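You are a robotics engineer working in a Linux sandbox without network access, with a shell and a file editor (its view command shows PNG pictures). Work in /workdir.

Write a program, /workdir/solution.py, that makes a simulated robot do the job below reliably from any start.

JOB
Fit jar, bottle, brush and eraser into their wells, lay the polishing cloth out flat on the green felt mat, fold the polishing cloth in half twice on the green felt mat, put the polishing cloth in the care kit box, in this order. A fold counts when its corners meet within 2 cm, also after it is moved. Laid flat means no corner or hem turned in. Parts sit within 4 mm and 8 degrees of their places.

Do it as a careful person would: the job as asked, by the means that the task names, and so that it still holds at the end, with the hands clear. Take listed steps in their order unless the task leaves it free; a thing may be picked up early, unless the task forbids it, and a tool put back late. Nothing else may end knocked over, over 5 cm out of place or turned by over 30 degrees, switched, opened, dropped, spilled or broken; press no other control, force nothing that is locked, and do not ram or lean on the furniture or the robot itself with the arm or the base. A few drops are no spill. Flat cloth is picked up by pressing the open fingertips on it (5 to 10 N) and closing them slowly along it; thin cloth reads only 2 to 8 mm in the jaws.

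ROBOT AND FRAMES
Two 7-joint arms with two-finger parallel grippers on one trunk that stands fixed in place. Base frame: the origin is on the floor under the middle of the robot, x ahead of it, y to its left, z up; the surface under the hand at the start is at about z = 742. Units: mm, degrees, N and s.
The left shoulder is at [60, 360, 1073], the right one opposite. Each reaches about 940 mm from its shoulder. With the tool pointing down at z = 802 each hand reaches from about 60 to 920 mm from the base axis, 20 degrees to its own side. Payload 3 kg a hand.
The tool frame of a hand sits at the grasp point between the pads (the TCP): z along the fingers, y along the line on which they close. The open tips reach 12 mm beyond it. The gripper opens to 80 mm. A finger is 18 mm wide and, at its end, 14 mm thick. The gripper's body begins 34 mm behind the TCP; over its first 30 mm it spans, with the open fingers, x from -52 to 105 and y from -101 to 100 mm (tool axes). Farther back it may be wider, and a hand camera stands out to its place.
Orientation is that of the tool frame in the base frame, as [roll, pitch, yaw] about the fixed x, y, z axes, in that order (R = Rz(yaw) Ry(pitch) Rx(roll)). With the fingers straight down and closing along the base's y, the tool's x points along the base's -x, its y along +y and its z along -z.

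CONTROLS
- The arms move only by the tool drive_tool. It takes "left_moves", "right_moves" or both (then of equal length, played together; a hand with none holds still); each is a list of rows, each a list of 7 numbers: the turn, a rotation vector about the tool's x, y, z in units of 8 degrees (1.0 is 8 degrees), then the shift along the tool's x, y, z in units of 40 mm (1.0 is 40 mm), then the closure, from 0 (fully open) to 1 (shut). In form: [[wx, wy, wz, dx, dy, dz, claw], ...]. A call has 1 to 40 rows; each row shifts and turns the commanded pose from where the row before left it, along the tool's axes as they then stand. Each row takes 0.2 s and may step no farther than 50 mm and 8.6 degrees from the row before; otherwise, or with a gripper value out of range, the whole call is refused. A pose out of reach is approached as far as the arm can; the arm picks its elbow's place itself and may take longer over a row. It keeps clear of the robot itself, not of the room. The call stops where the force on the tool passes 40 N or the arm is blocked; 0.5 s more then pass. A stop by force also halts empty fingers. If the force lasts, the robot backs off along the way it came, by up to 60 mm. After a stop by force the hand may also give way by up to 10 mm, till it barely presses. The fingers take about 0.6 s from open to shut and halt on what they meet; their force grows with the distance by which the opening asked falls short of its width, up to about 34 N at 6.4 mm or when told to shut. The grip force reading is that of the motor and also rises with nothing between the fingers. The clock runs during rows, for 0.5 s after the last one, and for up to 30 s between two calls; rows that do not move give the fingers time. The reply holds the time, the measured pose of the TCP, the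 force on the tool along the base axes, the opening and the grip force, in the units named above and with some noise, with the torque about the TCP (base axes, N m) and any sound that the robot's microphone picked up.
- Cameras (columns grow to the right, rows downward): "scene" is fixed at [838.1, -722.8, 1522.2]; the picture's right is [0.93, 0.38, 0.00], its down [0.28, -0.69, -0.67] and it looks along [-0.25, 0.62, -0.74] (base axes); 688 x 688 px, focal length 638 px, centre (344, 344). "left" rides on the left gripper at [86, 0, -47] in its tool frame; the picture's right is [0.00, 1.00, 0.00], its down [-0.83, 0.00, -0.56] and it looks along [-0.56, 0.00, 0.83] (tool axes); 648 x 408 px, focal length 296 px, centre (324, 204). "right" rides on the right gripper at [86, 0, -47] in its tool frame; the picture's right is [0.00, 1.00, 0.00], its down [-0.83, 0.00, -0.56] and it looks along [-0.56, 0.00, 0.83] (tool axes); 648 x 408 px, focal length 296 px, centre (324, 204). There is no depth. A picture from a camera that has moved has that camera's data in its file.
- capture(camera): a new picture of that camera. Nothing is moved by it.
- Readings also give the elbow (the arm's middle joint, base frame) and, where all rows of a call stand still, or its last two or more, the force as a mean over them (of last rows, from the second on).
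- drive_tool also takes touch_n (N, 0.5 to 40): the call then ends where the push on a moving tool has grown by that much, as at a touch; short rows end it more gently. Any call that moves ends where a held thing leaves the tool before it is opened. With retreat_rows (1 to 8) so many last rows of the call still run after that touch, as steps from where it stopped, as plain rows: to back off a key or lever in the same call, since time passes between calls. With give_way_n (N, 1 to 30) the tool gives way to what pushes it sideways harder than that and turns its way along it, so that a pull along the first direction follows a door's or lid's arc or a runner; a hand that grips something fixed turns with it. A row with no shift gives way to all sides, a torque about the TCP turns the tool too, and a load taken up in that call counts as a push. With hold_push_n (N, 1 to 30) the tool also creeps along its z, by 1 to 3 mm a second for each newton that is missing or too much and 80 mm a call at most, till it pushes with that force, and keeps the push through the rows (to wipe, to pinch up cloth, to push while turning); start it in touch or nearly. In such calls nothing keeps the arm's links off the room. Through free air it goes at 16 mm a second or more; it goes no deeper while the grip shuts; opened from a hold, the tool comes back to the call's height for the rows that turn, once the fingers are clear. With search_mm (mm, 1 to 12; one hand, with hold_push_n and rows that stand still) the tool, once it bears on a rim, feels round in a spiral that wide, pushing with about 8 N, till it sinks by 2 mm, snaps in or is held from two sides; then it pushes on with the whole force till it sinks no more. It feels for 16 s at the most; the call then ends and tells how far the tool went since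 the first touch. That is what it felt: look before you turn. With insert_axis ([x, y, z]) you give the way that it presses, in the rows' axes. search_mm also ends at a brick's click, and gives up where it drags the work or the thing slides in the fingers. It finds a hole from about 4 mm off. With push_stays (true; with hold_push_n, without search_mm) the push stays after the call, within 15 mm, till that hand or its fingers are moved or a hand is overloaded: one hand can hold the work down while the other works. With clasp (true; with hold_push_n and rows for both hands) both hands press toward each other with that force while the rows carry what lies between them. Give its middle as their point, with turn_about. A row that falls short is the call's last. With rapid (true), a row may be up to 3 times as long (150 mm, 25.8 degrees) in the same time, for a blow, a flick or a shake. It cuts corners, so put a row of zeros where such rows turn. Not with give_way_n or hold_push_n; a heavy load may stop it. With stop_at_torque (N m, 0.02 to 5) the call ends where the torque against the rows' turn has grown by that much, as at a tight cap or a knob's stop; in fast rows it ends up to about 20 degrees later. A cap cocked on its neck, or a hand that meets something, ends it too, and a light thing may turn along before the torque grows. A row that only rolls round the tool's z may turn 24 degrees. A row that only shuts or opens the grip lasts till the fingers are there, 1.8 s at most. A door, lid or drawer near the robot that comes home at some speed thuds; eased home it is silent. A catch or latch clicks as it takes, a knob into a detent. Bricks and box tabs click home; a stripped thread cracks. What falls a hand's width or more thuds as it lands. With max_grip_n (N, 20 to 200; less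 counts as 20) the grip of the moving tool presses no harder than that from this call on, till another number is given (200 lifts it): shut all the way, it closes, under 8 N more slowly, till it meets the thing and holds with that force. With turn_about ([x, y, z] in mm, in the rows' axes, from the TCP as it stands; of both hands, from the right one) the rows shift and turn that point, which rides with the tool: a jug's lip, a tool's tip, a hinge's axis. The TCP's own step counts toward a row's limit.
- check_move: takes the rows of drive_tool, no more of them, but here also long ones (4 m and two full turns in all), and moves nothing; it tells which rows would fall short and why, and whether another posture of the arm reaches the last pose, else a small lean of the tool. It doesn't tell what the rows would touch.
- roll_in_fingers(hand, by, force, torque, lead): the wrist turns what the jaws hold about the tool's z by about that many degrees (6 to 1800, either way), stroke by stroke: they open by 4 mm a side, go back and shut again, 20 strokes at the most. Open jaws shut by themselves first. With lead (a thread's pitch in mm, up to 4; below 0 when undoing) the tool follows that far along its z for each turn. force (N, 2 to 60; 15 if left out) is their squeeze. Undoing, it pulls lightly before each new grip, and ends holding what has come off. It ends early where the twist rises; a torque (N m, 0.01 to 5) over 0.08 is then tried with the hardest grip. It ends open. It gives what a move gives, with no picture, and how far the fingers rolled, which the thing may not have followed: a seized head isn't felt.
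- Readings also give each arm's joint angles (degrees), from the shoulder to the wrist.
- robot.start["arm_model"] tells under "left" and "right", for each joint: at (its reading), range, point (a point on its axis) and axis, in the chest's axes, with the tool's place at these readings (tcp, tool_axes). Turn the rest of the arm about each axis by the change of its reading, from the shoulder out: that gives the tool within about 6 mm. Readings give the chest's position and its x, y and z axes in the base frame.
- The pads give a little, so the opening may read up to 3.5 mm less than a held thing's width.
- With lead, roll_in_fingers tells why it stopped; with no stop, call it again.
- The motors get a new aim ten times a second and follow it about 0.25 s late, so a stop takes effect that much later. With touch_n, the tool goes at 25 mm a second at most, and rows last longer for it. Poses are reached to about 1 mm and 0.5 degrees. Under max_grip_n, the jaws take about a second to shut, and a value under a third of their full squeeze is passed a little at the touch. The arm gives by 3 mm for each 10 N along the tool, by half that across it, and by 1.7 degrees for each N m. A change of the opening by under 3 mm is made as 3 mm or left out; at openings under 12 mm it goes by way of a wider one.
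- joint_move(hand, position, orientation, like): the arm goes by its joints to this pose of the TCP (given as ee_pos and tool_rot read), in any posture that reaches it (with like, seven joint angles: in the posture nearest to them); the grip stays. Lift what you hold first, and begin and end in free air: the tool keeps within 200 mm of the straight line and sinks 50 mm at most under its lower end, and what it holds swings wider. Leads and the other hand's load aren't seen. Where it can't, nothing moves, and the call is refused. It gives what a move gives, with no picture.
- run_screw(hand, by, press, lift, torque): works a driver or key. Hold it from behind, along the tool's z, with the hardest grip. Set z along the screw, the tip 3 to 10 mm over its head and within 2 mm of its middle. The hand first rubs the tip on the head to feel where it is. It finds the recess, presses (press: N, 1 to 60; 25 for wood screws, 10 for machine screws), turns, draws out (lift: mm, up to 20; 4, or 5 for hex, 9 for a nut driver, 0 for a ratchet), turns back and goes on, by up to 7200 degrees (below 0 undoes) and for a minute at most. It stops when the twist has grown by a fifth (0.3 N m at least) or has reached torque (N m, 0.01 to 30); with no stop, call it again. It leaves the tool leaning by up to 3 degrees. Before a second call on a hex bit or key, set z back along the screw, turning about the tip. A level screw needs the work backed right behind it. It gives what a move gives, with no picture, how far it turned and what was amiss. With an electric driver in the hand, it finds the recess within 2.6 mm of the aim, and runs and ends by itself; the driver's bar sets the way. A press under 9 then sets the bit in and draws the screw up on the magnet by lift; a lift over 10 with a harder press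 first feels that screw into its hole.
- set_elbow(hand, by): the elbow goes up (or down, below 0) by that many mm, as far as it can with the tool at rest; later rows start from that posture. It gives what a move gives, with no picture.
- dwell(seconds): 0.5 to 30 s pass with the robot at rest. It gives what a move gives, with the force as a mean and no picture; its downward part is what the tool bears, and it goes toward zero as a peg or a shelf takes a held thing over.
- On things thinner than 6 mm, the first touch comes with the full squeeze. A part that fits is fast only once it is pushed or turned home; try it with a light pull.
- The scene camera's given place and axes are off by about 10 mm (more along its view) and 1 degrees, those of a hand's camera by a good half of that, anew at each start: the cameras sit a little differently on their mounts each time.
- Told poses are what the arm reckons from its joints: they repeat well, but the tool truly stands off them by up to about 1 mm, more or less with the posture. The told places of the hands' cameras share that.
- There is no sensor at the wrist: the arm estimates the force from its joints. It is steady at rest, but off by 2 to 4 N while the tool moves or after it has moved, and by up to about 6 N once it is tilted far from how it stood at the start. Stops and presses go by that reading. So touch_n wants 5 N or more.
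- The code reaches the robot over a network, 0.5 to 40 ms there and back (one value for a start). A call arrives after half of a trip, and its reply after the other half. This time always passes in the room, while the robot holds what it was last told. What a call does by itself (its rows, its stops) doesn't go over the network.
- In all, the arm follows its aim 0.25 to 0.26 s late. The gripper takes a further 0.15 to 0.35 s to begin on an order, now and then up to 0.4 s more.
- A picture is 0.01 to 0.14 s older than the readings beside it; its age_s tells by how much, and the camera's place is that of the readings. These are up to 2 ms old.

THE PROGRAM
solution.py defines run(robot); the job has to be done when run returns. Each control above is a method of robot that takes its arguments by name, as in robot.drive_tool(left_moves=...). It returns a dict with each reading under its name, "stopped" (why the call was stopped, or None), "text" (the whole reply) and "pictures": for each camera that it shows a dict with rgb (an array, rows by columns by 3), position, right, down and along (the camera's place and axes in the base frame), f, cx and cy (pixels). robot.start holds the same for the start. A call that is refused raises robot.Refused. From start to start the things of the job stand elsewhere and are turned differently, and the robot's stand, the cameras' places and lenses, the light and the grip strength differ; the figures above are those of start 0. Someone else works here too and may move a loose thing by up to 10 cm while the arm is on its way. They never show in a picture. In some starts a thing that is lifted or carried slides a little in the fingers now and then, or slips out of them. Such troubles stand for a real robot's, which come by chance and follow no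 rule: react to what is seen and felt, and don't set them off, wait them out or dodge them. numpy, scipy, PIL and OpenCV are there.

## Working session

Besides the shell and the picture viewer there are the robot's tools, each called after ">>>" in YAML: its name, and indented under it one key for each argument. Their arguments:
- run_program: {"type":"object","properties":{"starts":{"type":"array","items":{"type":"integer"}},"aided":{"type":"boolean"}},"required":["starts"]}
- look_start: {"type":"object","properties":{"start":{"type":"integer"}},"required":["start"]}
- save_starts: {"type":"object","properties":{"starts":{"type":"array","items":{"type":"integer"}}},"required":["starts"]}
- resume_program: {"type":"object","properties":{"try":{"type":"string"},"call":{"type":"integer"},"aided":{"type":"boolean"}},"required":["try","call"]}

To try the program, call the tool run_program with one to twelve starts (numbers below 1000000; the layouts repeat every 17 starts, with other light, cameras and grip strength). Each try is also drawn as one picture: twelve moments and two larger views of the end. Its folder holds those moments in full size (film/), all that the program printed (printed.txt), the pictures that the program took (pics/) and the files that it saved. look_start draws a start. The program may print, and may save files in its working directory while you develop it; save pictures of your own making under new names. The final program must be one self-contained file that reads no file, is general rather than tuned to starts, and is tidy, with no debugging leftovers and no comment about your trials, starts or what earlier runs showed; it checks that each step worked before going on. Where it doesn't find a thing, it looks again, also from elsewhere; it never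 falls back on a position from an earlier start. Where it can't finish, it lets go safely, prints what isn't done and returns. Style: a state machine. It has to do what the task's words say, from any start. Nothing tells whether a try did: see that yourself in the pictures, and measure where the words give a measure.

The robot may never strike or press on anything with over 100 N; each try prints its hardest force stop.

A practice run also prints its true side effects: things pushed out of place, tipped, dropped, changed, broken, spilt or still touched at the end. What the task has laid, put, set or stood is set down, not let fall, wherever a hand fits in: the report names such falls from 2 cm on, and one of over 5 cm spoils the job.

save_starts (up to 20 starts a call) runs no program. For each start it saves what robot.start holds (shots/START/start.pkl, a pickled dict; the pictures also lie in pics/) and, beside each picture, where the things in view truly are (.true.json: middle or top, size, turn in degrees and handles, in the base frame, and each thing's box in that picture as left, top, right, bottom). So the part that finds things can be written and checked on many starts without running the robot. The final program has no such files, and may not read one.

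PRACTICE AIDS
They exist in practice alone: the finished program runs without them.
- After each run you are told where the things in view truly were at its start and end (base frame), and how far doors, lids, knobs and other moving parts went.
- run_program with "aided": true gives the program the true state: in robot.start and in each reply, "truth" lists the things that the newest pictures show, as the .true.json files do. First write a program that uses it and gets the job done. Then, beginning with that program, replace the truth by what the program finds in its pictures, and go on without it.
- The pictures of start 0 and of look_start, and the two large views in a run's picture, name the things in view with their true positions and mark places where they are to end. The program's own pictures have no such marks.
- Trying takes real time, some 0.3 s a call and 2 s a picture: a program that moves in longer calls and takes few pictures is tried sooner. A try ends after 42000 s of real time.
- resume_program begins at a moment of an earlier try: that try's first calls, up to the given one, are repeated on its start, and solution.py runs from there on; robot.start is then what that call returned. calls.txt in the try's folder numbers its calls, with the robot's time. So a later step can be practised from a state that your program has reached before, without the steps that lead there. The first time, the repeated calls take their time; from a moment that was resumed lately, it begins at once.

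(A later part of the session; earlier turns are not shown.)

View /workdir/v/a.jpg

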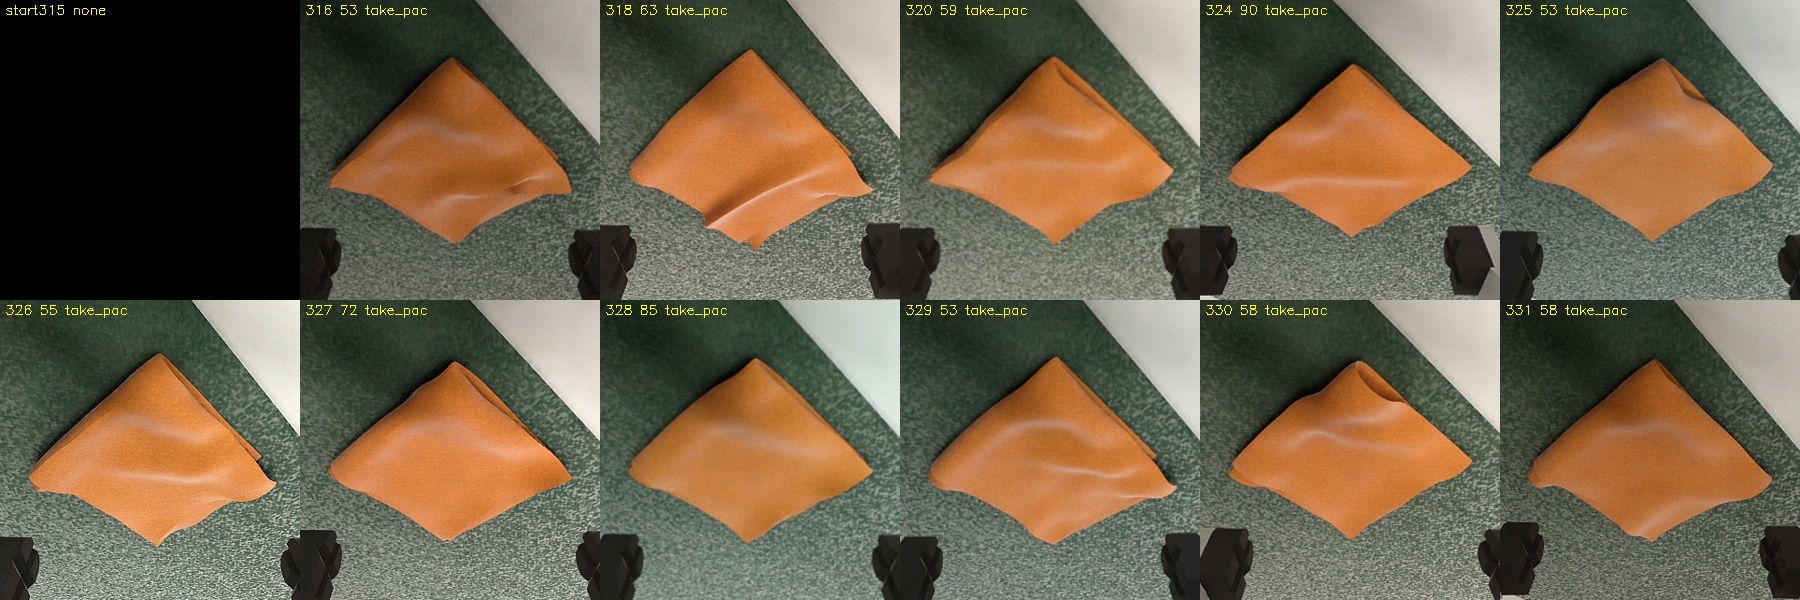

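```bash
cd /workdir && ls && wc -l m_*.py && cat m_cloth.py
```

```text
__pycache__
at.py
build.py
counts
cp1.py
cz.py
dev.py
dev_drop.py
devjob.py
dry.py
e1.py
e2.py
e3.py
e4.py
ed.py
f1.py
f1s.py
f1t.py
fs.py
g2.py
geo.py
gr.py
hs.py
keep_108.py
lib0.py
lp.py
ls
m_cloth.py
m_fabric.py
m_head.py
m_job.py
m_main.py
m_motion.py
m_plan.py
m_things.py
m_vision.py
mont.py
mp.py
ms.py
mz.py
off.py
old_cloth1.txt
old_cloth2.txt
old_cloth3.txt
old_cloth4.txt
old_cloth5.txt
old_cloth6.txt
old_cloth7.txt
old_cloth8.txt
old_cloth9.txt
old_job9.txt
ov.py
pics
pk.py
pk2.py
pl1.py
pt.py
pv.py
rect.py
rep.py
rt.py
runs
s1.py
s2.py
sc.py
shots
sil.py
sk.py
sk2.py
sk3.py
sm.py
sm1.py
sn.py
so.py
solution.py
sp.py
sq.py
st.py
start0
sv.py
t1.py
t10.py
t11.py
t12.py
t13.py
t14.py
t15.py
t16.py
t17.py
t18.py
t2.py
t3.py
t4.py
t5.py
t6.py
t7.py
t8.py
t9.py
t_plan.py
tf.py
tl.py
tl2.py
tp.py
tv.py
tv2.py
tv3.py
tv4.py
tx.py
v
v2.sh
vw.py
wb.py
x1.py
x10.py
x11.py
x12.py
x13.py
x14.py
x15.py
x16.py
x17.py
x2.py
x3.py
x4.py
x5.py
x6.py
x7.py
x8.py
x9.py
xlib.py
zm.py
zs.py
zz.py
  456 m_cloth.py
   98 m_fabric.py
   14 m_head.py
  385 m_job.py
   33 m_main.py
  182 m_motion.py
  181 m_plan.py
   86 m_things.py
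  415 m_vision.py
 1850 total
# ---------------------------------------------------------------------------
# The cloth
# ---------------------------------------------------------------------------

HALF = CLOTH_SIDE / 2
CLOTH_GRIP_N = 20
PINCH_GAP = 57
GATHERED_GAP = 22
SCOOPED_GAP = 16
SCOOP_REACH = 47
NEAT_SCOOP = {"left": (4.6, 9.0), "right": (3.0, SCOOPED_GAP)}
JOG_DISTANCE = 70
TRAY_CORNER = vec(-TRAY_SIZE[0], TRAY_SIZE[1]) / 2
BUNCH_ASIDE = -40
AHEAD, LEFT, BACK, RIGHT = 0.0, 90.0, 180.0, -90.0
SIDE = {"left": 1, "right": -1}
PRESSING_HAND = np.vstack([HAND_BODY, finger_points(FULL_OPENING)])
CLOTH_STEPS = ("lay the cloth flat", "fold it once", "fold it a second time", "put it in the box")
DRAW_Z = 808.0
DRAW_PATH = ((-115, 180), (-110, 103), (-70, 33), (-5, -10), (58, -55))
TRAIL = 115.0

# How far the fingertips are aimed below the face of flat cloth; the arm gives, with about 2 N for each mm.
STROKE_DEPTH = 5.0
SLIDE_DEPTH = 3.3
PINCH_DEPTH = 4.4
SCOOP_DEPTH = {"left": 6.6, "right": 4.4}
PAT_DEPTH = -1.1

# The ways of both hands with the cloth: how far along (the second fold's as a share of its way) and how high.
CORNER_LIFT = ((0, 800), (0, 825), (15, 792), (30, 766), (-30, 762))
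FIRST_LIFT = ((0, 800), (0, 830), (-50, 900))
FIRST_LAY = ((-20, 880), (40, 830), (100, 785), (130, 763))
SECOND_LIFT = ((0.04, 792),)
SECOND_LAY = ((0.19, 820), (0.38, 852), (0.5, 860), (0.65, 855), (0.81, 830), (0.93, 796), (1, 766))


def touching(pose):
    """The pose at the height where the fingertips just meet flat cloth."""
    return at_height(pose, MAT_Z + TIP_LENGTH + 2.5 + pose[4] / 10)


def handiest(spot, z, yaw):
    """The hand and upright pose, at yaw or half a turn from it, that reach a spot with the most to spare."""
    choices = [(hand, vec(*spot, z, wrap(yaw) + flip, 0, 0)) for hand, flip in product(HANDS, (0, -180, 180))]
    return max(choices, key=lambda choice: min(reach_margin(*choice), 40))


def drawn_apart(poses):
    """Poses high over those of both hands, with more room between them."""
    back = vec(*80 * heading(poses["right"][3]), 0, 0, 0, 0)
    return {"left": at_height(poses["left"], TRAVEL_Z), "right": at_height(poses["right"], TRAVEL_Z) - back}


class ClothWork(PartStates):
    """Looking at the cloth, sliding it and pinching it."""

    cloth = None

    @property
    def home(self):
        """Where the cloth's middle should be for folding."""
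        return vec(self.mat.origin[0] - MAT_SIZE[0] / 2 + HALF + 14, 100)

    @property
    def tray(self):
        return self.box @ Frame.upright(*TRAY_CENTRE, 0, 0)

    @property
    def stroke_ends(self):
        """How far to the right and to the left the fingers can draw the cloth."""
        return {RIGHT: self.box.origin[1] + BOX_SIZE[1] / 2 + 75, LEFT: self.mat.origin[1] + 365}

    def see_cloth(self, level=MAT_Z + 2):
        """Looks from above, from one place after another, till the cloth's whole rim has been seen."""
        target = self.cloth.centre if self.cloth else self.mat((0, 270, 0))[:2]
        views = []
        for turn, elsewhere in ((0, (0, 0)), (40, (0, 300)), (-40, (-60, -300)), (0, (-250, 0)), (70, (0, 0))):
            views.append(self.unscreened(self.look_at(target - (40, 0), 1030, turn)))
            cloth = Silhouette(views, self.mat.origin, level)
            if cloth.whole:
                self.cloth = cloth
                return cloth
            target = (cloth.centre + cloth.cut.mean(axis=0)) / 2 if cloth.found else self.mat((*elsewhere, 0))[:2]
        raise GiveUp("the cloth was not found")

    def cloth_stayed(self, hand, slack):
        return self.cloth.stayed(self.unscreened(self.look(hand)), slack)

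    def hover(self, poses, height, **options):
        """Takes the hands to that height over the cloth. Returns why they stopped, or None."""
        return self.arms.move({hand: [raised(touching(pose), height)] for hand, pose in poses.items()}, **options)

    def bear_down(self, poses, depth):
        """Presses the fingertips on the cloth, by one depth or by one for each hand. Returns the aims."""
        self.hover(poses, 3, step=15, rest=0)
        depths = depth if isinstance(depth, dict) else dict.fromkeys(poses, depth)
        pressed = {hand: raised(touching(pose), -depths[hand]) for hand, pose in poses.items()}
        self.arms.move({hand: [pose] for hand, pose in pressed.items()}, step=3)
        return pressed

    def plan_slide(self, start, end):
        """The hand and poses that get farthest along a slide; start and end are x, y and the hand's yaw."""
        fence = Obstacle(self.mat @ Frame.upright(0, MAT_SIZE[1] / 2 + 115, 0, 0), (500, 100), 0, TRAVEL_Z)
        obstacles, choices = self.obstacles() + [fence], []
        for hand, flip, pitch in product(HANDS, (-180, 0, 180), (0, 10, 18)):
            poses = [touching(vec(x, y, 0, yaw + flip, pitch, 0)) for x, y, yaw in np.linspace(start, end, 21)]
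            margins = [min(reach_margin(hand, pose), 3 * clearance(Frame.of_tool(pose)(PRESSING_HAND), obstacles) - 15)
                       for pose in poses]
            count = next((k for k, margin in enumerate(margins) if margin < 0), len(poses))
            if count > 1:
                twist = abs(poses[count // 2][3] - bearing(poses[count // 2][:2] - SHOULDERS[hand][:2]))
                merit = count - pitch / 20 + min(40, *margins[:count]) / 40 - twist / 400
                choices.append((merit, hand, poses[0], poses[count - 1]))
        return max(choices, key=lambda choice: choice[0])[1:] if choices else None

    def slide_cloth(self, start, end, depth=SLIDE_DEPTH):
        """Slides the cloth under the open fingertips, if it still lies where it did."""
        plan, arms = self.plan_slide(start, end), self.arms
        if plan is None:
            return
        hand, first, last = plan
        self.bring(hand, at_height(first, TRAVEL_Z))
        if not self.cloth_stayed(hand, 20):
            return
        arms.go(hand, raised(first, 45), rest=0)
        height = self.bear_down({hand: first}, depth)[hand][2]
        arms.go(hand, at_height(last, height), step=25, turn=5, rest=0)
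        arms.go(hand, raised(arms.aim[hand], 50), step=30, rest=0)
        self.cloth.centre = self.cloth.centre + (last - first)[:2] * 0.8

    def stroke(self, way, aside):
        """Draws the cloth along the mat by its leading edge; what trails behind unrolls on the felt."""
        cloth = self.cloth
        point, facing = cloth.edge(way + cloth.yaw, aside)
        point = point - heading(facing) * 18
        end = vec(point[0] + self.home[0] - cloth.centre[0], self.stroke_ends[way], way)
        self.slide_cloth(vec(*point, facing), end, STROKE_DEPTH)

    def work_fingers(self, poses, goal, drift=(0, 0)):
        """Takes the fingers of pressed hands slowly to an opening; the hands drift by so much for each mm of it."""
        arms, first = self.arms, max(map(self.arms.opening, poses))

        def paths(gaps):
            return {hand: [pose + (first - gap) * vec(*drift, 0, 0, 0, 0) for gap in gaps] for hand, pose in poses.items()}

        for _ in range(8):
            now = max(map(arms.opening, poses), key=lambda opening: abs(opening - goal))
            if abs(now - goal) < 3:
                break
            gaps = np.linspace(now, goal, 1 + round(abs(now - goal) / 5))[1:]
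            if arms.play(paths(gaps), dict.fromkeys(poses, gaps), max_grip_n=200):
                arms.move(paths([max(map(arms.opening, poses))]), gaps={hand: arms.opening(hand) for hand in poses})

    def shut_on_cloth(self, poses, height, force=CLOTH_GRIP_N):
        """Takes the pressure off the mat, with the hands at that height over the cloth, and shuts the fingers."""
        for _ in range(3):
            if not self.hover(poses, height, step=4):
                break
        for _ in range(4):
            stopped = self.arms.set_gap(dict.fromkeys(poses, 0), max_grip_n=force)
            if not stopped and all(self.arms.opening(hand) < 10 for hand in poses):
                break

    def spread_out(self, poses, gap, depth, drift=(0, 0)):
        """Opens the fingers while they press lightly, which spreads a ridge or a curl flat, and lifts them off."""
        self.work_fingers(self.bear_down(poses, depth), gap, drift)
        self.lift_off(poses)

    def pinch(self, poses):
        """Gathers a ridge of cloth in each hand. Returns whether all hold one; if not, the cloth is spread again."""
        pressed = self.bear_down(poses, PINCH_DEPTH)
        for gap in ((PINCH_GAP + GATHERED_GAP) / 2, GATHERED_GAP):
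            self.work_fingers(pressed, gap)
        self.shut_on_cloth(poses, 1.5)
        if self.holding_cloth(poses):
            return True
        self.unpinch(poses)
        return False

    def unpinch(self, poses):
        self.arms.set_gap(dict.fromkeys(poses, GATHERED_GAP))
        self.spread_out(poses, PINCH_GAP, PINCH_DEPTH)

    def lift_off(self, hands=HANDS):
        self.arms.move({hand: [raised(self.arms.aim[hand], 45)] for hand in hands}, step=15, rest=0)

    def part_hands(self):
        self.arms.move({hand: [pose] for hand, pose in drawn_apart(self.arms.aim).items()}, rest=0)

    def holding_cloth(self, hands):
        """Whether each of the hands has two layers or more between its fingers."""
        return all(1.6 < self.arms.opening(hand) < 10 for hand in hands)

    def bring_both(self, poses, gap):
        """Brings both hands to their poses over the cloth, if it still lies where it did. Returns whether it does."""
        self.arms.travel(drawn_apart(poses), dict.fromkeys(HANDS, gap))
        stayed = all(self.cloth_stayed(hand, 13) for hand in HANDS)
        if stayed:
            self.arms.move({hand: [pose] for hand, pose in poses.items()}, step=30)
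        return stayed

    def carry_cloth(self, poses, way, rows, **options):
        """Moves both upright hands from their poses along way, to the lengths and heights in rows."""
        self.arms.move({hand: [vec(*pose[:2] + way * along, z, *pose[3:5], 0) for along, z in rows]
                        for hand, pose in poses.items()}, **options)

    def square_corner(self, direction, floor):
        """Closes the fingers on the floor across the open corner, which pushes back the layers that stand out."""
        arms, rim = self.arms, self.cloth.rim
        out, side = heading(direction), heading(direction + 90)
        tip = (rim @ out).max()
        across = rim[np.abs(rim @ out - tip + 20) < 1.5] @ side
        spot, wide = out * (tip - 11) + side * (across.max() + across.min()) / 2, min(FULL_OPENING, np.ptp(across) + 14)
        hand, pose = handiest(spot, floor + TIP_LENGTH, direction)
        if hand_clearance(raised(pose, 5), wide, self.obstacles()) < 1:
            return
        self.bring(hand, at_height(pose, 850), wide)
        if not self.cloth_stayed(hand, 8):
            return
        low = raised(pose, -1.2)
        arms.go(hand, raised(pose, 30), step=30, rest=0)
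        arms.go(hand, raised(pose, 5), step=12, rest=0)
        arms.go(hand, low, step=3)
        for gap in (40, 30, 20):
            self.work_fingers({hand: low}, gap)
            arms.set_gap({hand: wide}, rows=2)
        arms.go(hand, raised(pose, 60), step=25, rest=0)


class ClothStates(ClothWork):
    """The states that smooth the cloth, fold it and put it away. Each returns the next state."""

    strokes = 0
    scoops = 0
    jogs = 0
    steps_done = 0

    def study_cloth(self):
        cloth = self.see_cloth()
        self.steps_done = int(cloth.flat)
        if not cloth.spread:
            return self.smooth_cloth
        if np.any(np.abs(cloth.centre - self.home) > (15, 30)) or abs(cloth.yaw) > 8:
            return self.centre_cloth
        return self.fold_once if cloth.flat else self.free_corner

    def smooth_cloth(self):
        cloth = self.cloth
        way = RIGHT if cloth.centre[1] > sum(self.stroke_ends.values()) / 2 else LEFT
        bunched = cloth.share < 0.5
        self.stroke(way, BUNCH_ASIDE if bunched and way == RIGHT else (0, 0, 70, 70, -70, -70)[self.strokes % 6])
        self.strokes += 1
        return self.study_cloth

    def free_corner(self):
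        """Lifts the cloth near a corner that is tucked in till the tuck drops open, and lays the corner down trailing."""
        cloth = self.cloth
        corner = cloth.worst_corner()[1]
        way = LEFT if corner[1] < cloth.centre[1] else RIGHT
        hand, pose = handiest(corner + 100 * unit(cloth.centre - corner), TRAVEL_Z, cloth.yaw)
        poses = {hand: pose}
        if reach_margin(hand, touching(pose)) < 0 or hand_clearance(raised(touching(pose), 5), PINCH_GAP, self.obstacles()) < 1:
            return self.smooth_cloth
        self.bring(hand, pose, PINCH_GAP)
        if self.cloth_stayed(hand, 13) and self.pinch(poses):
            self.carry_cloth(poses, heading(way), CORNER_LIFT, step=15)
            self.unpinch({hand: self.arms.aim[hand]})
        return self.study_cloth

    def centre_cloth(self):
        """Draws the flat cloth to where it is folded, by the edge that leads on the way there."""
        cloth = self.cloth
        way = 90 * round(bearing(self.home - cloth.centre) / 90)
        reach = 70 if way == AHEAD else HALF - 25
        self.slide_cloth(vec(*cloth.centre + heading(way + cloth.yaw) * reach, way + cloth.yaw),
                         vec(*self.home + heading(way) * reach, way))
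        return self.study_cloth

    def fold_once(self):
        """Pinches the middle line, lifts it till the halves hang together, and lays them down toward the robot."""
        arms = self.arms
        near_left, near_right, far_right, far_left = self.cloth.corners(self.cloth.yaw)
        left, right = (near_left + far_left) / 2, (near_right + far_right) / 2
        yaw = bearing(right - left)
        inward = heading(yaw + RIGHT)
        poses = {"left": vec(*left + 35 * heading(yaw), MAT_Z + 45, yaw, 0, 0),
                 "right": vec(*right - 35 * heading(yaw), MAT_Z + 45, yaw + 180, 0, 0)}
        if not self.bring_both(poses, PINCH_GAP):
            return self.study_cloth
        if not self.pinch(poses):
            self.part_hands()
            return self.study_cloth
        self.carry_cloth(poses, inward, FIRST_LIFT, step=22, rest=2)
        self.carry_cloth(poses, inward, FIRST_LAY, step=15, rest=0)
        arms.set_gap(dict.fromkeys(HANDS, 24))
        self.lift_off()
        self.part_hands()
        self.cloth.centre = self.cloth.centre + 70 * inward
        return self.place_strip

    def place_strip(self):
        """Slides the once folded cloth to where both hands reach all along it."""
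        cloth, goal = self.see_cloth(), self.home + (-82, 28)
        if not cloth.folded(1):
            return self.study_cloth
        self.steps_done = 2
        within_reach = all(reach_margin(hand, touching(pose)) > 2 for hand, pose in self.scoop_poses().items())
        if within_reach and abs(cloth.yaw) < 4 and -8 < cloth.centre[0] - goal[0] < 45 and -50 < cloth.centre[1] - goal[1] < 15:
            return self.fold_twice
        self.slide_cloth(vec(*cloth.centre, cloth.yaw), vec(*goal, 0))
        return self.place_strip

    def scoop_poses(self):
        """Both hands back to back at the strip's right end, each with one finger on the cloth and one on the mat."""
        cloth, poses = self.cloth, {}
        inward, open_side = heading(cloth.yaw + LEFT), cloth.edge(cloth.yaw, -100, 60)[0]
        for hand, inset, pitch, turn in (("left", 24, 15, -180), ("right", 134, 20, 0)):
            hem = cloth.edge(cloth.yaw + RIGHT, 35 * SIDE[hand], 50)[0]
            spot = open_side - inset * heading(cloth.yaw) + inward * ((hem - open_side) @ inward + SCOOP_REACH - PINCH_GAP / 2)
            poses[hand] = vec(*spot, MAT_Z + 45, cloth.yaw + turn, pitch, -3.5 * SIDE[hand])
        return poses

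    def layer_left_lying(self, pinched):
        """Whether cloth still lies on the mat where the left hand has lifted the strip's end."""
        spots = Frame.upright(*pinched[:2], MAT_Z + 2, self.cloth.yaw)(lattice(np.arange(-20, 10, 2), np.arange(-28, -15, 2), (0,)))
        view = self.look("left")
        pixels = view.project(spots)
        shown = view.lookup(view.clear, pixels)
        return np.sum(view.lookup(redness(view), pixels)[shown] > 0.07) > 0.12 * shown.sum()

    def scooped_neatly(self, pinched):
        """Whether each hand holds the layers of the strip's end and no more. After some tries more is let pass."""
        self.scoops += 1
        slack = 0.4 * np.clip(self.scoops - 4, 0, 4)
        return (all(low - slack < self.arms.opening(hand) < high + slack for hand, (low, high) in NEAT_SCOOP.items())
                and not self.layer_left_lying(pinched))

    def fold_twice(self):
        """Scoops up both layers at the strip's right end and lays them on its left end."""
        cloth, arms, poses = self.cloth, self.arms, self.scoop_poses()
        inward = heading(cloth.yaw + LEFT)
        if not self.bring_both(poses, PINCH_GAP):
            return self.place_strip
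        self.work_fingers(self.bear_down(poses, SCOOP_DEPTH), SCOOPED_GAP, inward / 2)
        held = {hand: pose + vec(*inward * (PINCH_GAP - 12) / 2, 0, 0, 0, 0) for hand, pose in poses.items()}
        self.shut_on_cloth(held, 0)
        way = inward * ((cloth.edge(cloth.yaw + LEFT)[0] - (held["left"] + held["right"])[:2] / 2) @ inward - 48)
        self.carry_cloth(held, way, SECOND_LIFT, step=18)
        if not self.scooped_neatly(held["left"]):
            self.hover(held, 4, step=15)
            self.work_fingers(dict(arms.aim), PINCH_GAP, inward / 2)
            self.lift_off()
            self.part_hands()
            return self.place_strip
        self.carry_cloth(held, way, SECOND_LAY, step=18)
        self.work_fingers(dict(arms.aim), 50, -inward / 2)
        self.lift_off()
        pats = {hand: pose * (1, 1, 1, 1, 1, 0) + vec(*way - 25 * inward, 0, 0, 0, 0) for hand, pose in held.items()}
        arms.move({hand: [at_height(pose, MAT_Z + 60)] for hand, pose in pats.items()}, step=25, gaps=dict.fromkeys(HANDS, 6))
        self.spread_out(pats, 60, PAT_DEPTH, -inward / 2)
        self.part_hands()
        cloth.centre = cloth.centre + 85 * inward
        return self.place_packet

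    def place_packet(self):
        """Slides the twice folded cloth to where the way into the box begins."""
        cloth, start = self.see_cloth(MAT_Z + 6), self.tray((-5, 320, 0))[:2]
        if cloth.folded(1):
            return self.place_strip
        if not cloth.folded(2):
            raise GiveUp("the second fold is not neat")
        self.steps_done = 3
        if np.all(np.abs(cloth.centre - start) < (15, 30)) and abs(cloth.yaw) < 10:
            return self.square_packet
        self.slide_cloth(vec(*cloth.centre, cloth.yaw), vec(*start, 0))
        return self.place_packet

    def square_packet(self):
        self.square_corner(self.cloth.yaw + 45, MAT_Z)
        return self.take_packet

    def take_packet(self):
        """Shuts the fingers across the corner where the two creases meet."""
        arms, cloth = self.arms, self.see_cloth(MAT_Z + 6)
        _, tip, _, far = cloth.corners(cloth.yaw)
        pose = touching(vec(*tip + 18 * unit(far - tip), 0, bearing(far - tip), 0, 0))
        self.bring("right", at_height(pose, TRAVEL_Z))
        if not self.cloth_stayed("right", 10):
            return self.place_packet
        arms.go("right", raised(pose, 35), rest=0)
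        self.work_fingers(self.bear_down({"right": pose}, SLIDE_DEPTH), GATHERED_GAP)
        self.shut_on_cloth({"right": pose}, -0.5, 200)
        if self.holding_cloth(["right"]):
            return self.stow_packet
        arms.go("right", raised(pose, 50), gap=FULL_OPENING)
        return self.take_packet

    def stow_packet(self):
        """Draws the folded cloth over the box's wall. Its layers stay in line as long as it trails and never hangs."""
        arms = self.arms
        start = arms.aim["right"]
        tail, poses = start[:2] + TRAIL * heading(start[3]), [at_height(start, 785)]
        stops = [start[:2], *self.tray(np.insert(DRAW_PATH, 2, 0, axis=1))[:, :2]]
        for point in np.vstack([np.linspace(first, last, 2 + int(np.linalg.norm(last - first) / 14))[1:] for first, last in zip(stops, stops[1:])]):
            tail = point + TRAIL * unit(tail - point)
            pose = vec(*point, DRAW_Z, bearing(tail - point), -15, 0)
            poses.append(raised(pose, max(0.0, 10 - hand_clearance(pose, 0, self.obstacles()))))
        arms.go("right", *poses, step=16, rest=2)
        arms.set_gap({"right": 24})
        clear = arms.aim["right"] + vec(*-25 * heading(poses[-1][3]), 35, 0, 0, 0)
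        arms.go("right", clear, raised(clear, 40), step=15)
        return self.check_packet

    def check_packet(self):
        """Sees whether the folded cloth lies in the tray, with its open corner in the tray's corner."""
        view = self.look_at(self.tray((-20, 0, 0)), 1000)
        self.check_box(view)
        cloth = Silhouette([self.unscreened(view)], self.mat.origin, TRAY_FLOOR + 6)
        rim = self.tray.inverse()(np.insert(cloth.rim, 2, 0, axis=1))[:, :2]
        if not cloth.found or np.abs(rim.mean(axis=0)).max() > TRAY_SIZE[0] / 2:
            return self.place_packet
        self.cloth = cloth
        if self.jogs < 2 and np.linalg.norm(rim - TRAY_CORNER, axis=1).min() > 12:
            return self.jog_packet
        if not cloth.folded(2) or np.any(np.abs(rim) > np.abs(TRAY_CORNER) + 15):
            raise GiveUp("the cloth does not lie neatly in the box")
        self.steps_done = 4
        return self.check_parts

    def jog_packet(self):
        """Slides the folded cloth into a corner of the tray, whose walls push back the layers that stand out."""
        arms, cloth = self.arms, self.cloth
        goal = self.tray((*TRAY_CORNER - JOG_DISTANCE * np.sign(TRAY_CORNER), 0))[:2]
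        first, last = (vec(*middle + 20 * heading(yaw - 45), TRAY_FLOOR + TIP_LENGTH + 3, yaw - 45, 0, 0)
                       for middle, yaw in ((cloth.centre, cloth.yaw), (goal, self.box.yaw)))
        self.bring("right", at_height(first, TRAVEL_Z), 60)
        if self.cloth_stayed("right", 25):
            arms.go("right", raised(first, 12), step=25, rest=0)
            arms.go("right", first, step=4)
            arms.go("right", last, step=8, rest=2)
            arms.go("right", raised(last, 15), raised(last, 60), step=15, rest=0)
            self.jogs += 1
        return self.check_packet

    def check_parts(self):
        """Sees, from as many sides as it takes, that every part still sits in its well."""
        doubtful = PARTS
        for turn in (0, 70, 140, -60):
            view = self.look_at(self.box((100, 0, 0)), 905, turn)
            self.check_box(view)
            doubtful = [part for part in doubtful if not self.sits_in_well(part, [view])]
            if not doubtful:
                break
        self.seated = [part for part in PARTS if part not in doubtful]
        return None
```

```bash
cd /workdir && cat m_head.py m_motion.py m_things.py m_main.py m_fabric.py
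```

```text
import math
from collections import Counter
from contextlib import suppress
from copy import copy
from dataclasses import dataclass
from functools import cache, cached_property
from itertools import product

import cv2
import numpy as np
from scipy import ndimage
from scipy.optimize import least_squares
from scipy.spatial.transform import Rotation

# ---------------------------------------------------------------------------
# Poses and motion
#
# A pose is [x, y, z, yaw, pitch, roll]. All zero angles: fingers down, closing
# along the base's y, camera on the robot's side. Pitch swings the fingertips
# away from the camera, roll swings them to the left.
# ---------------------------------------------------------------------------

HANDS = ("left", "right")
FINGERS_DOWN = np.diag([-1.0, 1.0, -1.0])
FULL_OPENING = 80.0
TIP_LENGTH = 12.0
TRAVEL_Z = 890.0
UP = np.array([0.0, 0.0, 1.0])


def vec(*values):
    return np.array(values, float)


PARK = {"left": vec(430, 420, 1000, 0, 0, 0), "right": vec(430, -440, 1000, 0, 0, 0)}


def unit(v):
    return v / (np.linalg.norm(v, axis=-1, keepdims=True) + 1e-9)


def heading(degrees):
    return vec(math.cos(math.radians(degrees)), math.sin(math.radians(degrees)))


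def bearing(v):
    return math.degrees(math.atan2(v[1], v[0]))


def wrap(degrees, period=360.0):
    return (degrees + period / 2) % period - period / 2


def turned(yaw, pitch=0.0, roll=0.0):
    return Rotation.from_euler("ZYX", [yaw, -pitch, roll], degrees=True).as_matrix()


def tool_axes(pose):
    return turned(*pose[3:]) @ FINGERS_DOWN


def pose_from(position, axes, near_yaw):
    yaw, pitch, roll = Rotation.from_matrix(axes @ FINGERS_DOWN).as_euler("ZYX", degrees=True)
    return vec(*position, near_yaw + wrap(yaw - near_yaw), -pitch, roll)


def raised(pose, by):
    return pose + vec(0, 0, by, 0, 0, 0)


def at_height(pose, z):
    return raised(pose, z - pose[2])


class Arms:
    """Drives both arms through base-frame poses and keeps their last readings."""

    def __init__(self, robot):
        self.robot = robot
        self.reading = robot.start
        self.aim = {hand: np.zeros(6) for hand in HANDS}
        self.aim = {hand: self.pose(hand) for hand in HANDS}
        self.gap = {hand: self.opening(hand) for hand in HANDS}

    def pose(self, hand):
        axes = Rotation.from_euler("xyz", self.reading[hand + "_tool_rot"], degrees=True).as_matrix()
        return pose_from(self.reading[hand + "_ee_pos"], axes, self.aim[hand][3])

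    def opening(self, hand):
        return self.reading[hand + "_opening"]

    def force(self, hand):
        return np.array(self.reading[hand + "_force"], float)

    def rows(self, start, poses, gaps):
        rows = []
        for pose, gap in zip(poses, gaps):
            axes = tool_axes(start)
            turn = Rotation.from_matrix(axes.T @ tool_axes(pose)).as_rotvec(degrees=True) / 8
            shift = axes.T @ (pose[:3] - start[:3]) / 40
            rows.append([*turn.tolist(), *shift.tolist(), float(np.clip(1 - gap / FULL_OPENING, 0, 1))])
            start = pose
        return rows

    def play(self, paths, gaps=None, **options):
        """Runs one pose a row for each hand in paths. Returns why it stopped, or None."""
        count = len(next(iter(paths.values())))
        gaps = {hand: np.broadcast_to((gaps or {}).get(hand, self.gap[hand]), count) for hand in paths}
        for first in range(0, count, 40):
            part = slice(first, first + 40)
            moves = {hand + "_moves": self.rows(self.aim[hand], paths[hand][part], gaps[hand][part])
                     for hand in paths}
            self.reading = self.robot.drive_tool(**moves, **options)
            stopped = self.reading["stopped"] or ("out of reach" in self.reading["text"] and "out of reach")
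            for hand in paths:
                self.aim[hand] = np.array(paths[hand][part][-1], float)
                self.gap[hand] = float(gaps[hand][part][-1])
                if stopped or "hold_push_n" in options:
                    self.aim[hand] = self.pose(hand)
                    self.aim[hand][2] -= 0.3 * max(0.0, self.force(hand)[2])
            if stopped:
                return stopped
        return None

    def move(self, routes, step=45.0, turn=8.0, rest=1, gaps=None, **options):
        """Moves hands along straight legs, in step with each other; routes holds each hand's waypoints."""
        routes = {hand: np.vstack([self.aim[hand], route]) for hand, route in routes.items()}
        paths = {hand: [] for hand in routes}
        for leg in range(len(next(iter(routes.values()))) - 1):
            changes = [route[leg + 1] - route[leg] for route in routes.values()]
            count = max(max(np.linalg.norm(c[:3]) / step, math.hypot(abs(c[3]) + abs(c[5]), c[4]) / turn) for c in changes)
            count = math.ceil(count - 1e-6)
            for hand, route in routes.items():
                paths[hand] += list(np.linspace(route[leg], route[leg + 1], count + 1)[1:])
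        for hand, path in paths.items():
            path += [routes[hand][-1]] * (rest if path else max(rest, 1))
        return self.play(paths, gaps, **options)

    def go(self, hand, *waypoints, gap=None, **options):
        return self.move({hand: waypoints}, gaps=None if gap is None else {hand: gap}, **options)

    def travel(self, targets, gaps=None, height=TRAVEL_Z):
        """Brings empty hands to their targets: up, across and down."""
        self.move({hand: [at_height(self.aim[hand], max(self.aim[hand][2], height))] for hand in targets}, step=35)
        for hand in targets:
            self.aim[hand] = self.pose(hand)
        above = {hand: [at_height(pose, max(pose[2], height))] for hand, pose in targets.items()}
        if self.move(above, gaps=gaps) and self.move(above, gaps=gaps):
            for hand, (pose,) in above.items():
                if np.linalg.norm(self.pose(hand) - pose) > 25:
                    self.unwind(hand)
            self.move(above, gaps=gaps)
        if any(pose[2] < height for pose in targets.values()):
            self.move({hand: [pose] for hand, pose in targets.items()}, step=35)

    def unwind(self, hand):
        """Takes an arm that has run into its joints' ends back to the posture it began in."""
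        self.go(hand, at_height(self.aim[hand], PARK[hand][2]))
        with suppress(self.robot.Refused):
            self.reading = self.robot.joint_move(hand=hand, position=PARK[hand][:3].tolist(), orientation=[180, 0, 180],
                                                 like=self.robot.start[hand + "_joint angles"])
            self.aim[hand] = PARK[hand].copy()

    def set_gap(self, gaps, rows=1, **options):
        """Opens or shuts fingers evenly over so many rows, with the tools at rest."""
        ramps = {hand: np.linspace(min(self.opening(hand), FULL_OPENING), gap, rows + 1)[1:]
                 for hand, gap in gaps.items()}
        return self.play({hand: [self.aim[hand]] * rows for hand in gaps}, ramps, **options)

    def home_in(self, hand, pose, point=(0, 0, 0), tolerance=0.4, tries=5):
        """Corrects the aim until a point (tool frame) of the measured pose is over its place at pose."""
        wanted = pose[:3] + tool_axes(pose) @ point
        for _ in range(tries):
            now = self.pose(hand)
            miss = vec(*(wanted - now[:3] - tool_axes(now) @ point), *(pose[3:] - now[3:]))
            if np.linalg.norm(miss[:2]) < tolerance and abs(miss[3]) < 0.4:
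                break
            self.go(hand, self.aim[hand] + miss * vec(0.8, 0.8, 0.5, 0.8, 0.3, 0.3), rest=1)
        return np.linalg.norm(miss[:2])


SHOULDERS = {"left": vec(60, 360, 1073), "right": vec(60, -360, 1073)}
WRIST_REACH = 706.0
YAW_RANGE = {"left": (-195.0, 105.0), "right": (-105.0, 195.0)}


def reach_margin(hand, pose):
    """How far (mm) the wrist is from full stretch; negative too where the last joint runs out."""
    along = tool_axes(pose)[:, 2]
    outward = pose[:3] - 207 * along - SHOULDERS[hand]
    wrist = outward - 88 * unit(outward - along * (outward @ along))
    low, high = YAW_RANGE[hand]
    twist = pose[3] - bearing(outward)
    return min(WRIST_REACH - np.linalg.norm(wrist), 2 * (twist - low), 2 * (high - twist))


# ---------------------------------------------------------------------------
# The things of the job
# ---------------------------------------------------------------------------

MAT_Z = 742.0
MAT_SIZE = (420.0, 900.0)
BOX_SIZE = (286.0, 206.0)
BOX_INSIDE = (282.0, 200.4)
BOX_TOP = 768.0
INSERT_TOP = 764.0
WELL_FLOOR = 750.0
TRAY_FLOOR = 746.0
TRAY_CENTRE = (-39.0, 0.0)
TRAY_SIZE = (200.0, 198.0)
WELL_PLAY = 1.2
UPRIGHT = 5.0


class Frame:
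    """Place and orientation of a rigid thing."""

    def __init__(self, origin, axes):
        self.origin, self.axes = np.array(origin, float), axes

    @staticmethod
    def upright(x, y, z, yaw):
        return Frame((x, y, z), turned(yaw))

    @staticmethod
    def of_tool(pose):
        return Frame(pose[:3], tool_axes(pose))

    def __call__(self, points):
        return np.asarray(points, float) @ self.axes.T + self.origin

    def __matmul__(self, other):
        return Frame(self(other.origin), self.axes @ other.axes)

    def inverse(self):
        return Frame(-self.origin @ self.axes, self.axes.T)

    def nudged(self, change):
        """Shifted along (mm) and turned about (degrees) its own axes."""
        return self @ Frame(change[:3], Rotation.from_rotvec(change[3:6], degrees=True).as_matrix())

    def as_pose(self, near_yaw):
        return pose_from(self.origin, self.axes, near_yaw)

    @property
    def yaw(self):
        return bearing(self.axes[:, 0])

    @property
    def tilt(self):
        return math.degrees(math.acos(np.clip(self.axes[2, 2], -1, 1)))


@dataclass(frozen=True)
class Part:
    """A part's own frame has its origin in the middle of its foot, x along its length."""
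    name: str
    size: tuple
    round: bool
    well: tuple
    grip_height: float
    grip_turn: float
    grip_shifts: tuple
    pitches: tuple

    @property
    def middle(self):
        return vec(0, 0, self.size[2] / 2)

    def span(self, grip):
        """The part's width between the fingers; grip is the tool's frame in the part's."""
        return np.abs(grip.axes[:, 1]) @ self.size

    def seat(self, box):
        return box @ Frame.upright(*self.well, WELL_FLOOR - MAT_Z, 90)


JAR = Part("jar", (50, 50, 43), True, (102, 66), 35, 0, (0,), (0, 10, 20))
BOTTLE = Part("bottle", (34, 34, 92), True, (102, 8), 62, 0, (0,), (0, 10, 20))
BRUSH = Part("brush", (72, 28, 36), False, (118, -58), 33, 0, (-12, -18), (0, 10, 20))
ERASER = Part("eraser", (50, 18, 32), False, (80, -58), 35, 90, (0,), (28, -30))
PARTS = (JAR, BOTTLE, BRUSH, ERASER)
class Job(ClothStates):
    """Runs the states one after another, each a limited number of times."""

    VISITS = 14

    def run(self, state):
        visits = Counter()
        try:
            while state:
                visits[state.__name__, self.part] += 1
                if visits[state.__name__, self.part] > self.VISITS and state != self.choose_part:
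                    raise GiveUp(f"{state.__name__} does not succeed")
                state = state()
        except Exception as reason:
            print(f"Stopped: {reason}.")
        undone = [f"fit the {part.name}" for part in PARTS if part not in self.seated] + [*CLOTH_STEPS[self.steps_done:]]
        print("Not done: " + ", ".join(undone) + "." if undone else "Done.")
        with suppress(self.robot.Refused):
            self.withdraw()

    def withdraw(self):
        """Sets down whatever a hand still holds, and takes both hands clear."""
        arms = self.arms
        for hand in HANDS:
            if arms.gap[hand] == 0 and arms.opening(hand) > 1:
                arms.go(hand, at_height(arms.aim[hand], MAT_Z + 20), step=5, touch_n=6)
                arms.set_gap({hand: min(FULL_OPENING, arms.opening(hand) + 20)})
        arms.travel(PARK, dict.fromkeys(HANDS, FULL_OPENING))


def run(robot):
    job = Job(robot)
    job.run(job.survey)
# ---------------------------------------------------------------------------
# The looks of the cloth
# ---------------------------------------------------------------------------

CLOTH_SIDE = 302.0


def redness(view):
    red, green, blue = cv2.split(view.colours)
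    return np.minimum(red - green, 3 * (green - blue)) / (red + green + 0.05)


class Silhouette:
    """The cloth from above: the largest patch of ground that is orange in every view that shows it."""

    def __init__(self, views, centre, level=MAT_Z + 2):
        origin = np.round(centre[:2]) - (400, 560)
        ground = lattice(origin[0] + np.arange(800), origin[1] + np.arange(1120), (level,)).reshape(1120, 800, 3)
        seen, bare = np.zeros((2, *ground.shape[:2]), bool)
        for view in views:
            pixels = view.project(ground).astype(np.float32)
            shown = view.lookup(view.clear, pixels)
            seen |= shown
            bare |= shown & (cv2.remap(redness(view), pixels, None, cv2.INTER_LINEAR) < 0.07)
        mask = cv2.morphologyEx((seen & ~bare).astype(np.uint8), cv2.MORPH_OPEN, np.ones((3, 3)))
        contours = cv2.findContours(mask, cv2.RETR_EXTERNAL, cv2.CHAIN_APPROX_NONE)[0]
        contour = max(contours, key=cv2.contourArea, default=np.zeros((1, 1, 2), np.int32))
        inside = cv2.fillPoly(np.zeros_like(mask), [contour], 1)
        self.level = level
        self.rim = contour[:, 0] + origin
        self.points = ground[inside > 0][:, :2]
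        self.centre = self.points.mean(axis=0)
        self.share = len(self.points) / CLOTH_SIDE ** 2
        hidden = ndimage.binary_dilation(~seen, iterations=3)[contour[:, 0, 1], contour[:, 0, 0]]
        self.cut = self.rim[hidden]

    @property
    def found(self):
        return self.share > 0.08

    @property
    def whole(self):
        return self.found and len(self.cut) < 15

    @property
    def yaw(self):
        """The turn of the smallest rectangle round it, between -45 and 45 degrees."""
        return wrap(cv2.minAreaRect(self.rim.astype(np.float32))[2], 90)

    def extent(self, direction):
        return np.ptp(self.rim @ heading(direction))

    def edge(self, direction, aside=0.0, length=110.0):
        """The middle and the outward bearing of a stretch of the rim that faces in direction."""
        out, left = heading(direction), heading(direction + 90)
        local = (self.rim - self.centre) @ np.c_[left, out] - (aside, 0)
        stations = np.arange(-length / 2, length / 2 + 1, 5)
        depths = [local[np.abs(local[:, 0] - station) < 2, 1].max(initial=-np.inf) for station in stations]
        met = np.isfinite(depths)
        slope, depth = np.polyfit(stations[met], np.array(depths)[met], 1)
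        return self.centre + left * aside + out * depth, direction - math.degrees(math.atan(slope))

    def corners(self, yaw):
        """Its outermost points: near left, near right, far right and far left."""
        return np.array([self.rim[np.argmax(self.rim @ heading(yaw + turn))] for turn in (135, 225, 315, 45)])

    def worst_corner(self):
        """Of the points where its edges would meet, the one farthest off the rim: how far, the point, its bearing."""
        found = []
        for direction in self.yaw + np.arange(0, 360, 90):
            (first, facing), (second, turned_facing) = self.edge(direction, 80, 60), self.edge(direction + 90, -80, 60)
            normals = np.array([heading(facing), heading(turned_facing)])
            point = np.linalg.lstsq(normals, np.sum(normals * (first, second), axis=1), rcond=None)[0]
            found.append((np.linalg.norm(self.rim - point, axis=1).min(), point, direction + 45))
        return max(found, key=lambda corner: corner[0])

    @property
    def spread(self):
        return self.share > 0.985

    @property
    def flat(self):
        return self.spread and self.worst_corner()[0] < 7

    def folded(self, times):
        """Whether it has the outline of a cloth folded in half so many times."""
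        short, long = sorted(self.extent(self.yaw + turn) for turn in (0, 90))
        if times == 1:
            return 0.47 < self.share < 0.59 and short < 172 and 285 < long < 328
        return 0.22 < self.share < 0.34 and long < 190

    def stayed(self, view, slack):
        """Whether a later picture still shows cloth all over it, but for slack along the rim."""
        points = self.points[::23]
        points = points[[cv2.pointPolygonTest(self.rim.astype(np.float32), point.tolist(), True) > slack for point in points]]
        pixels = view.project(np.insert(points, 2, self.level, axis=1))
        shown = view.lookup(view.clear, pixels)
        return np.sum(view.lookup(redness(view), pixels)[shown] < 0.07) < 8 + 0.01 * shown.sum()
```

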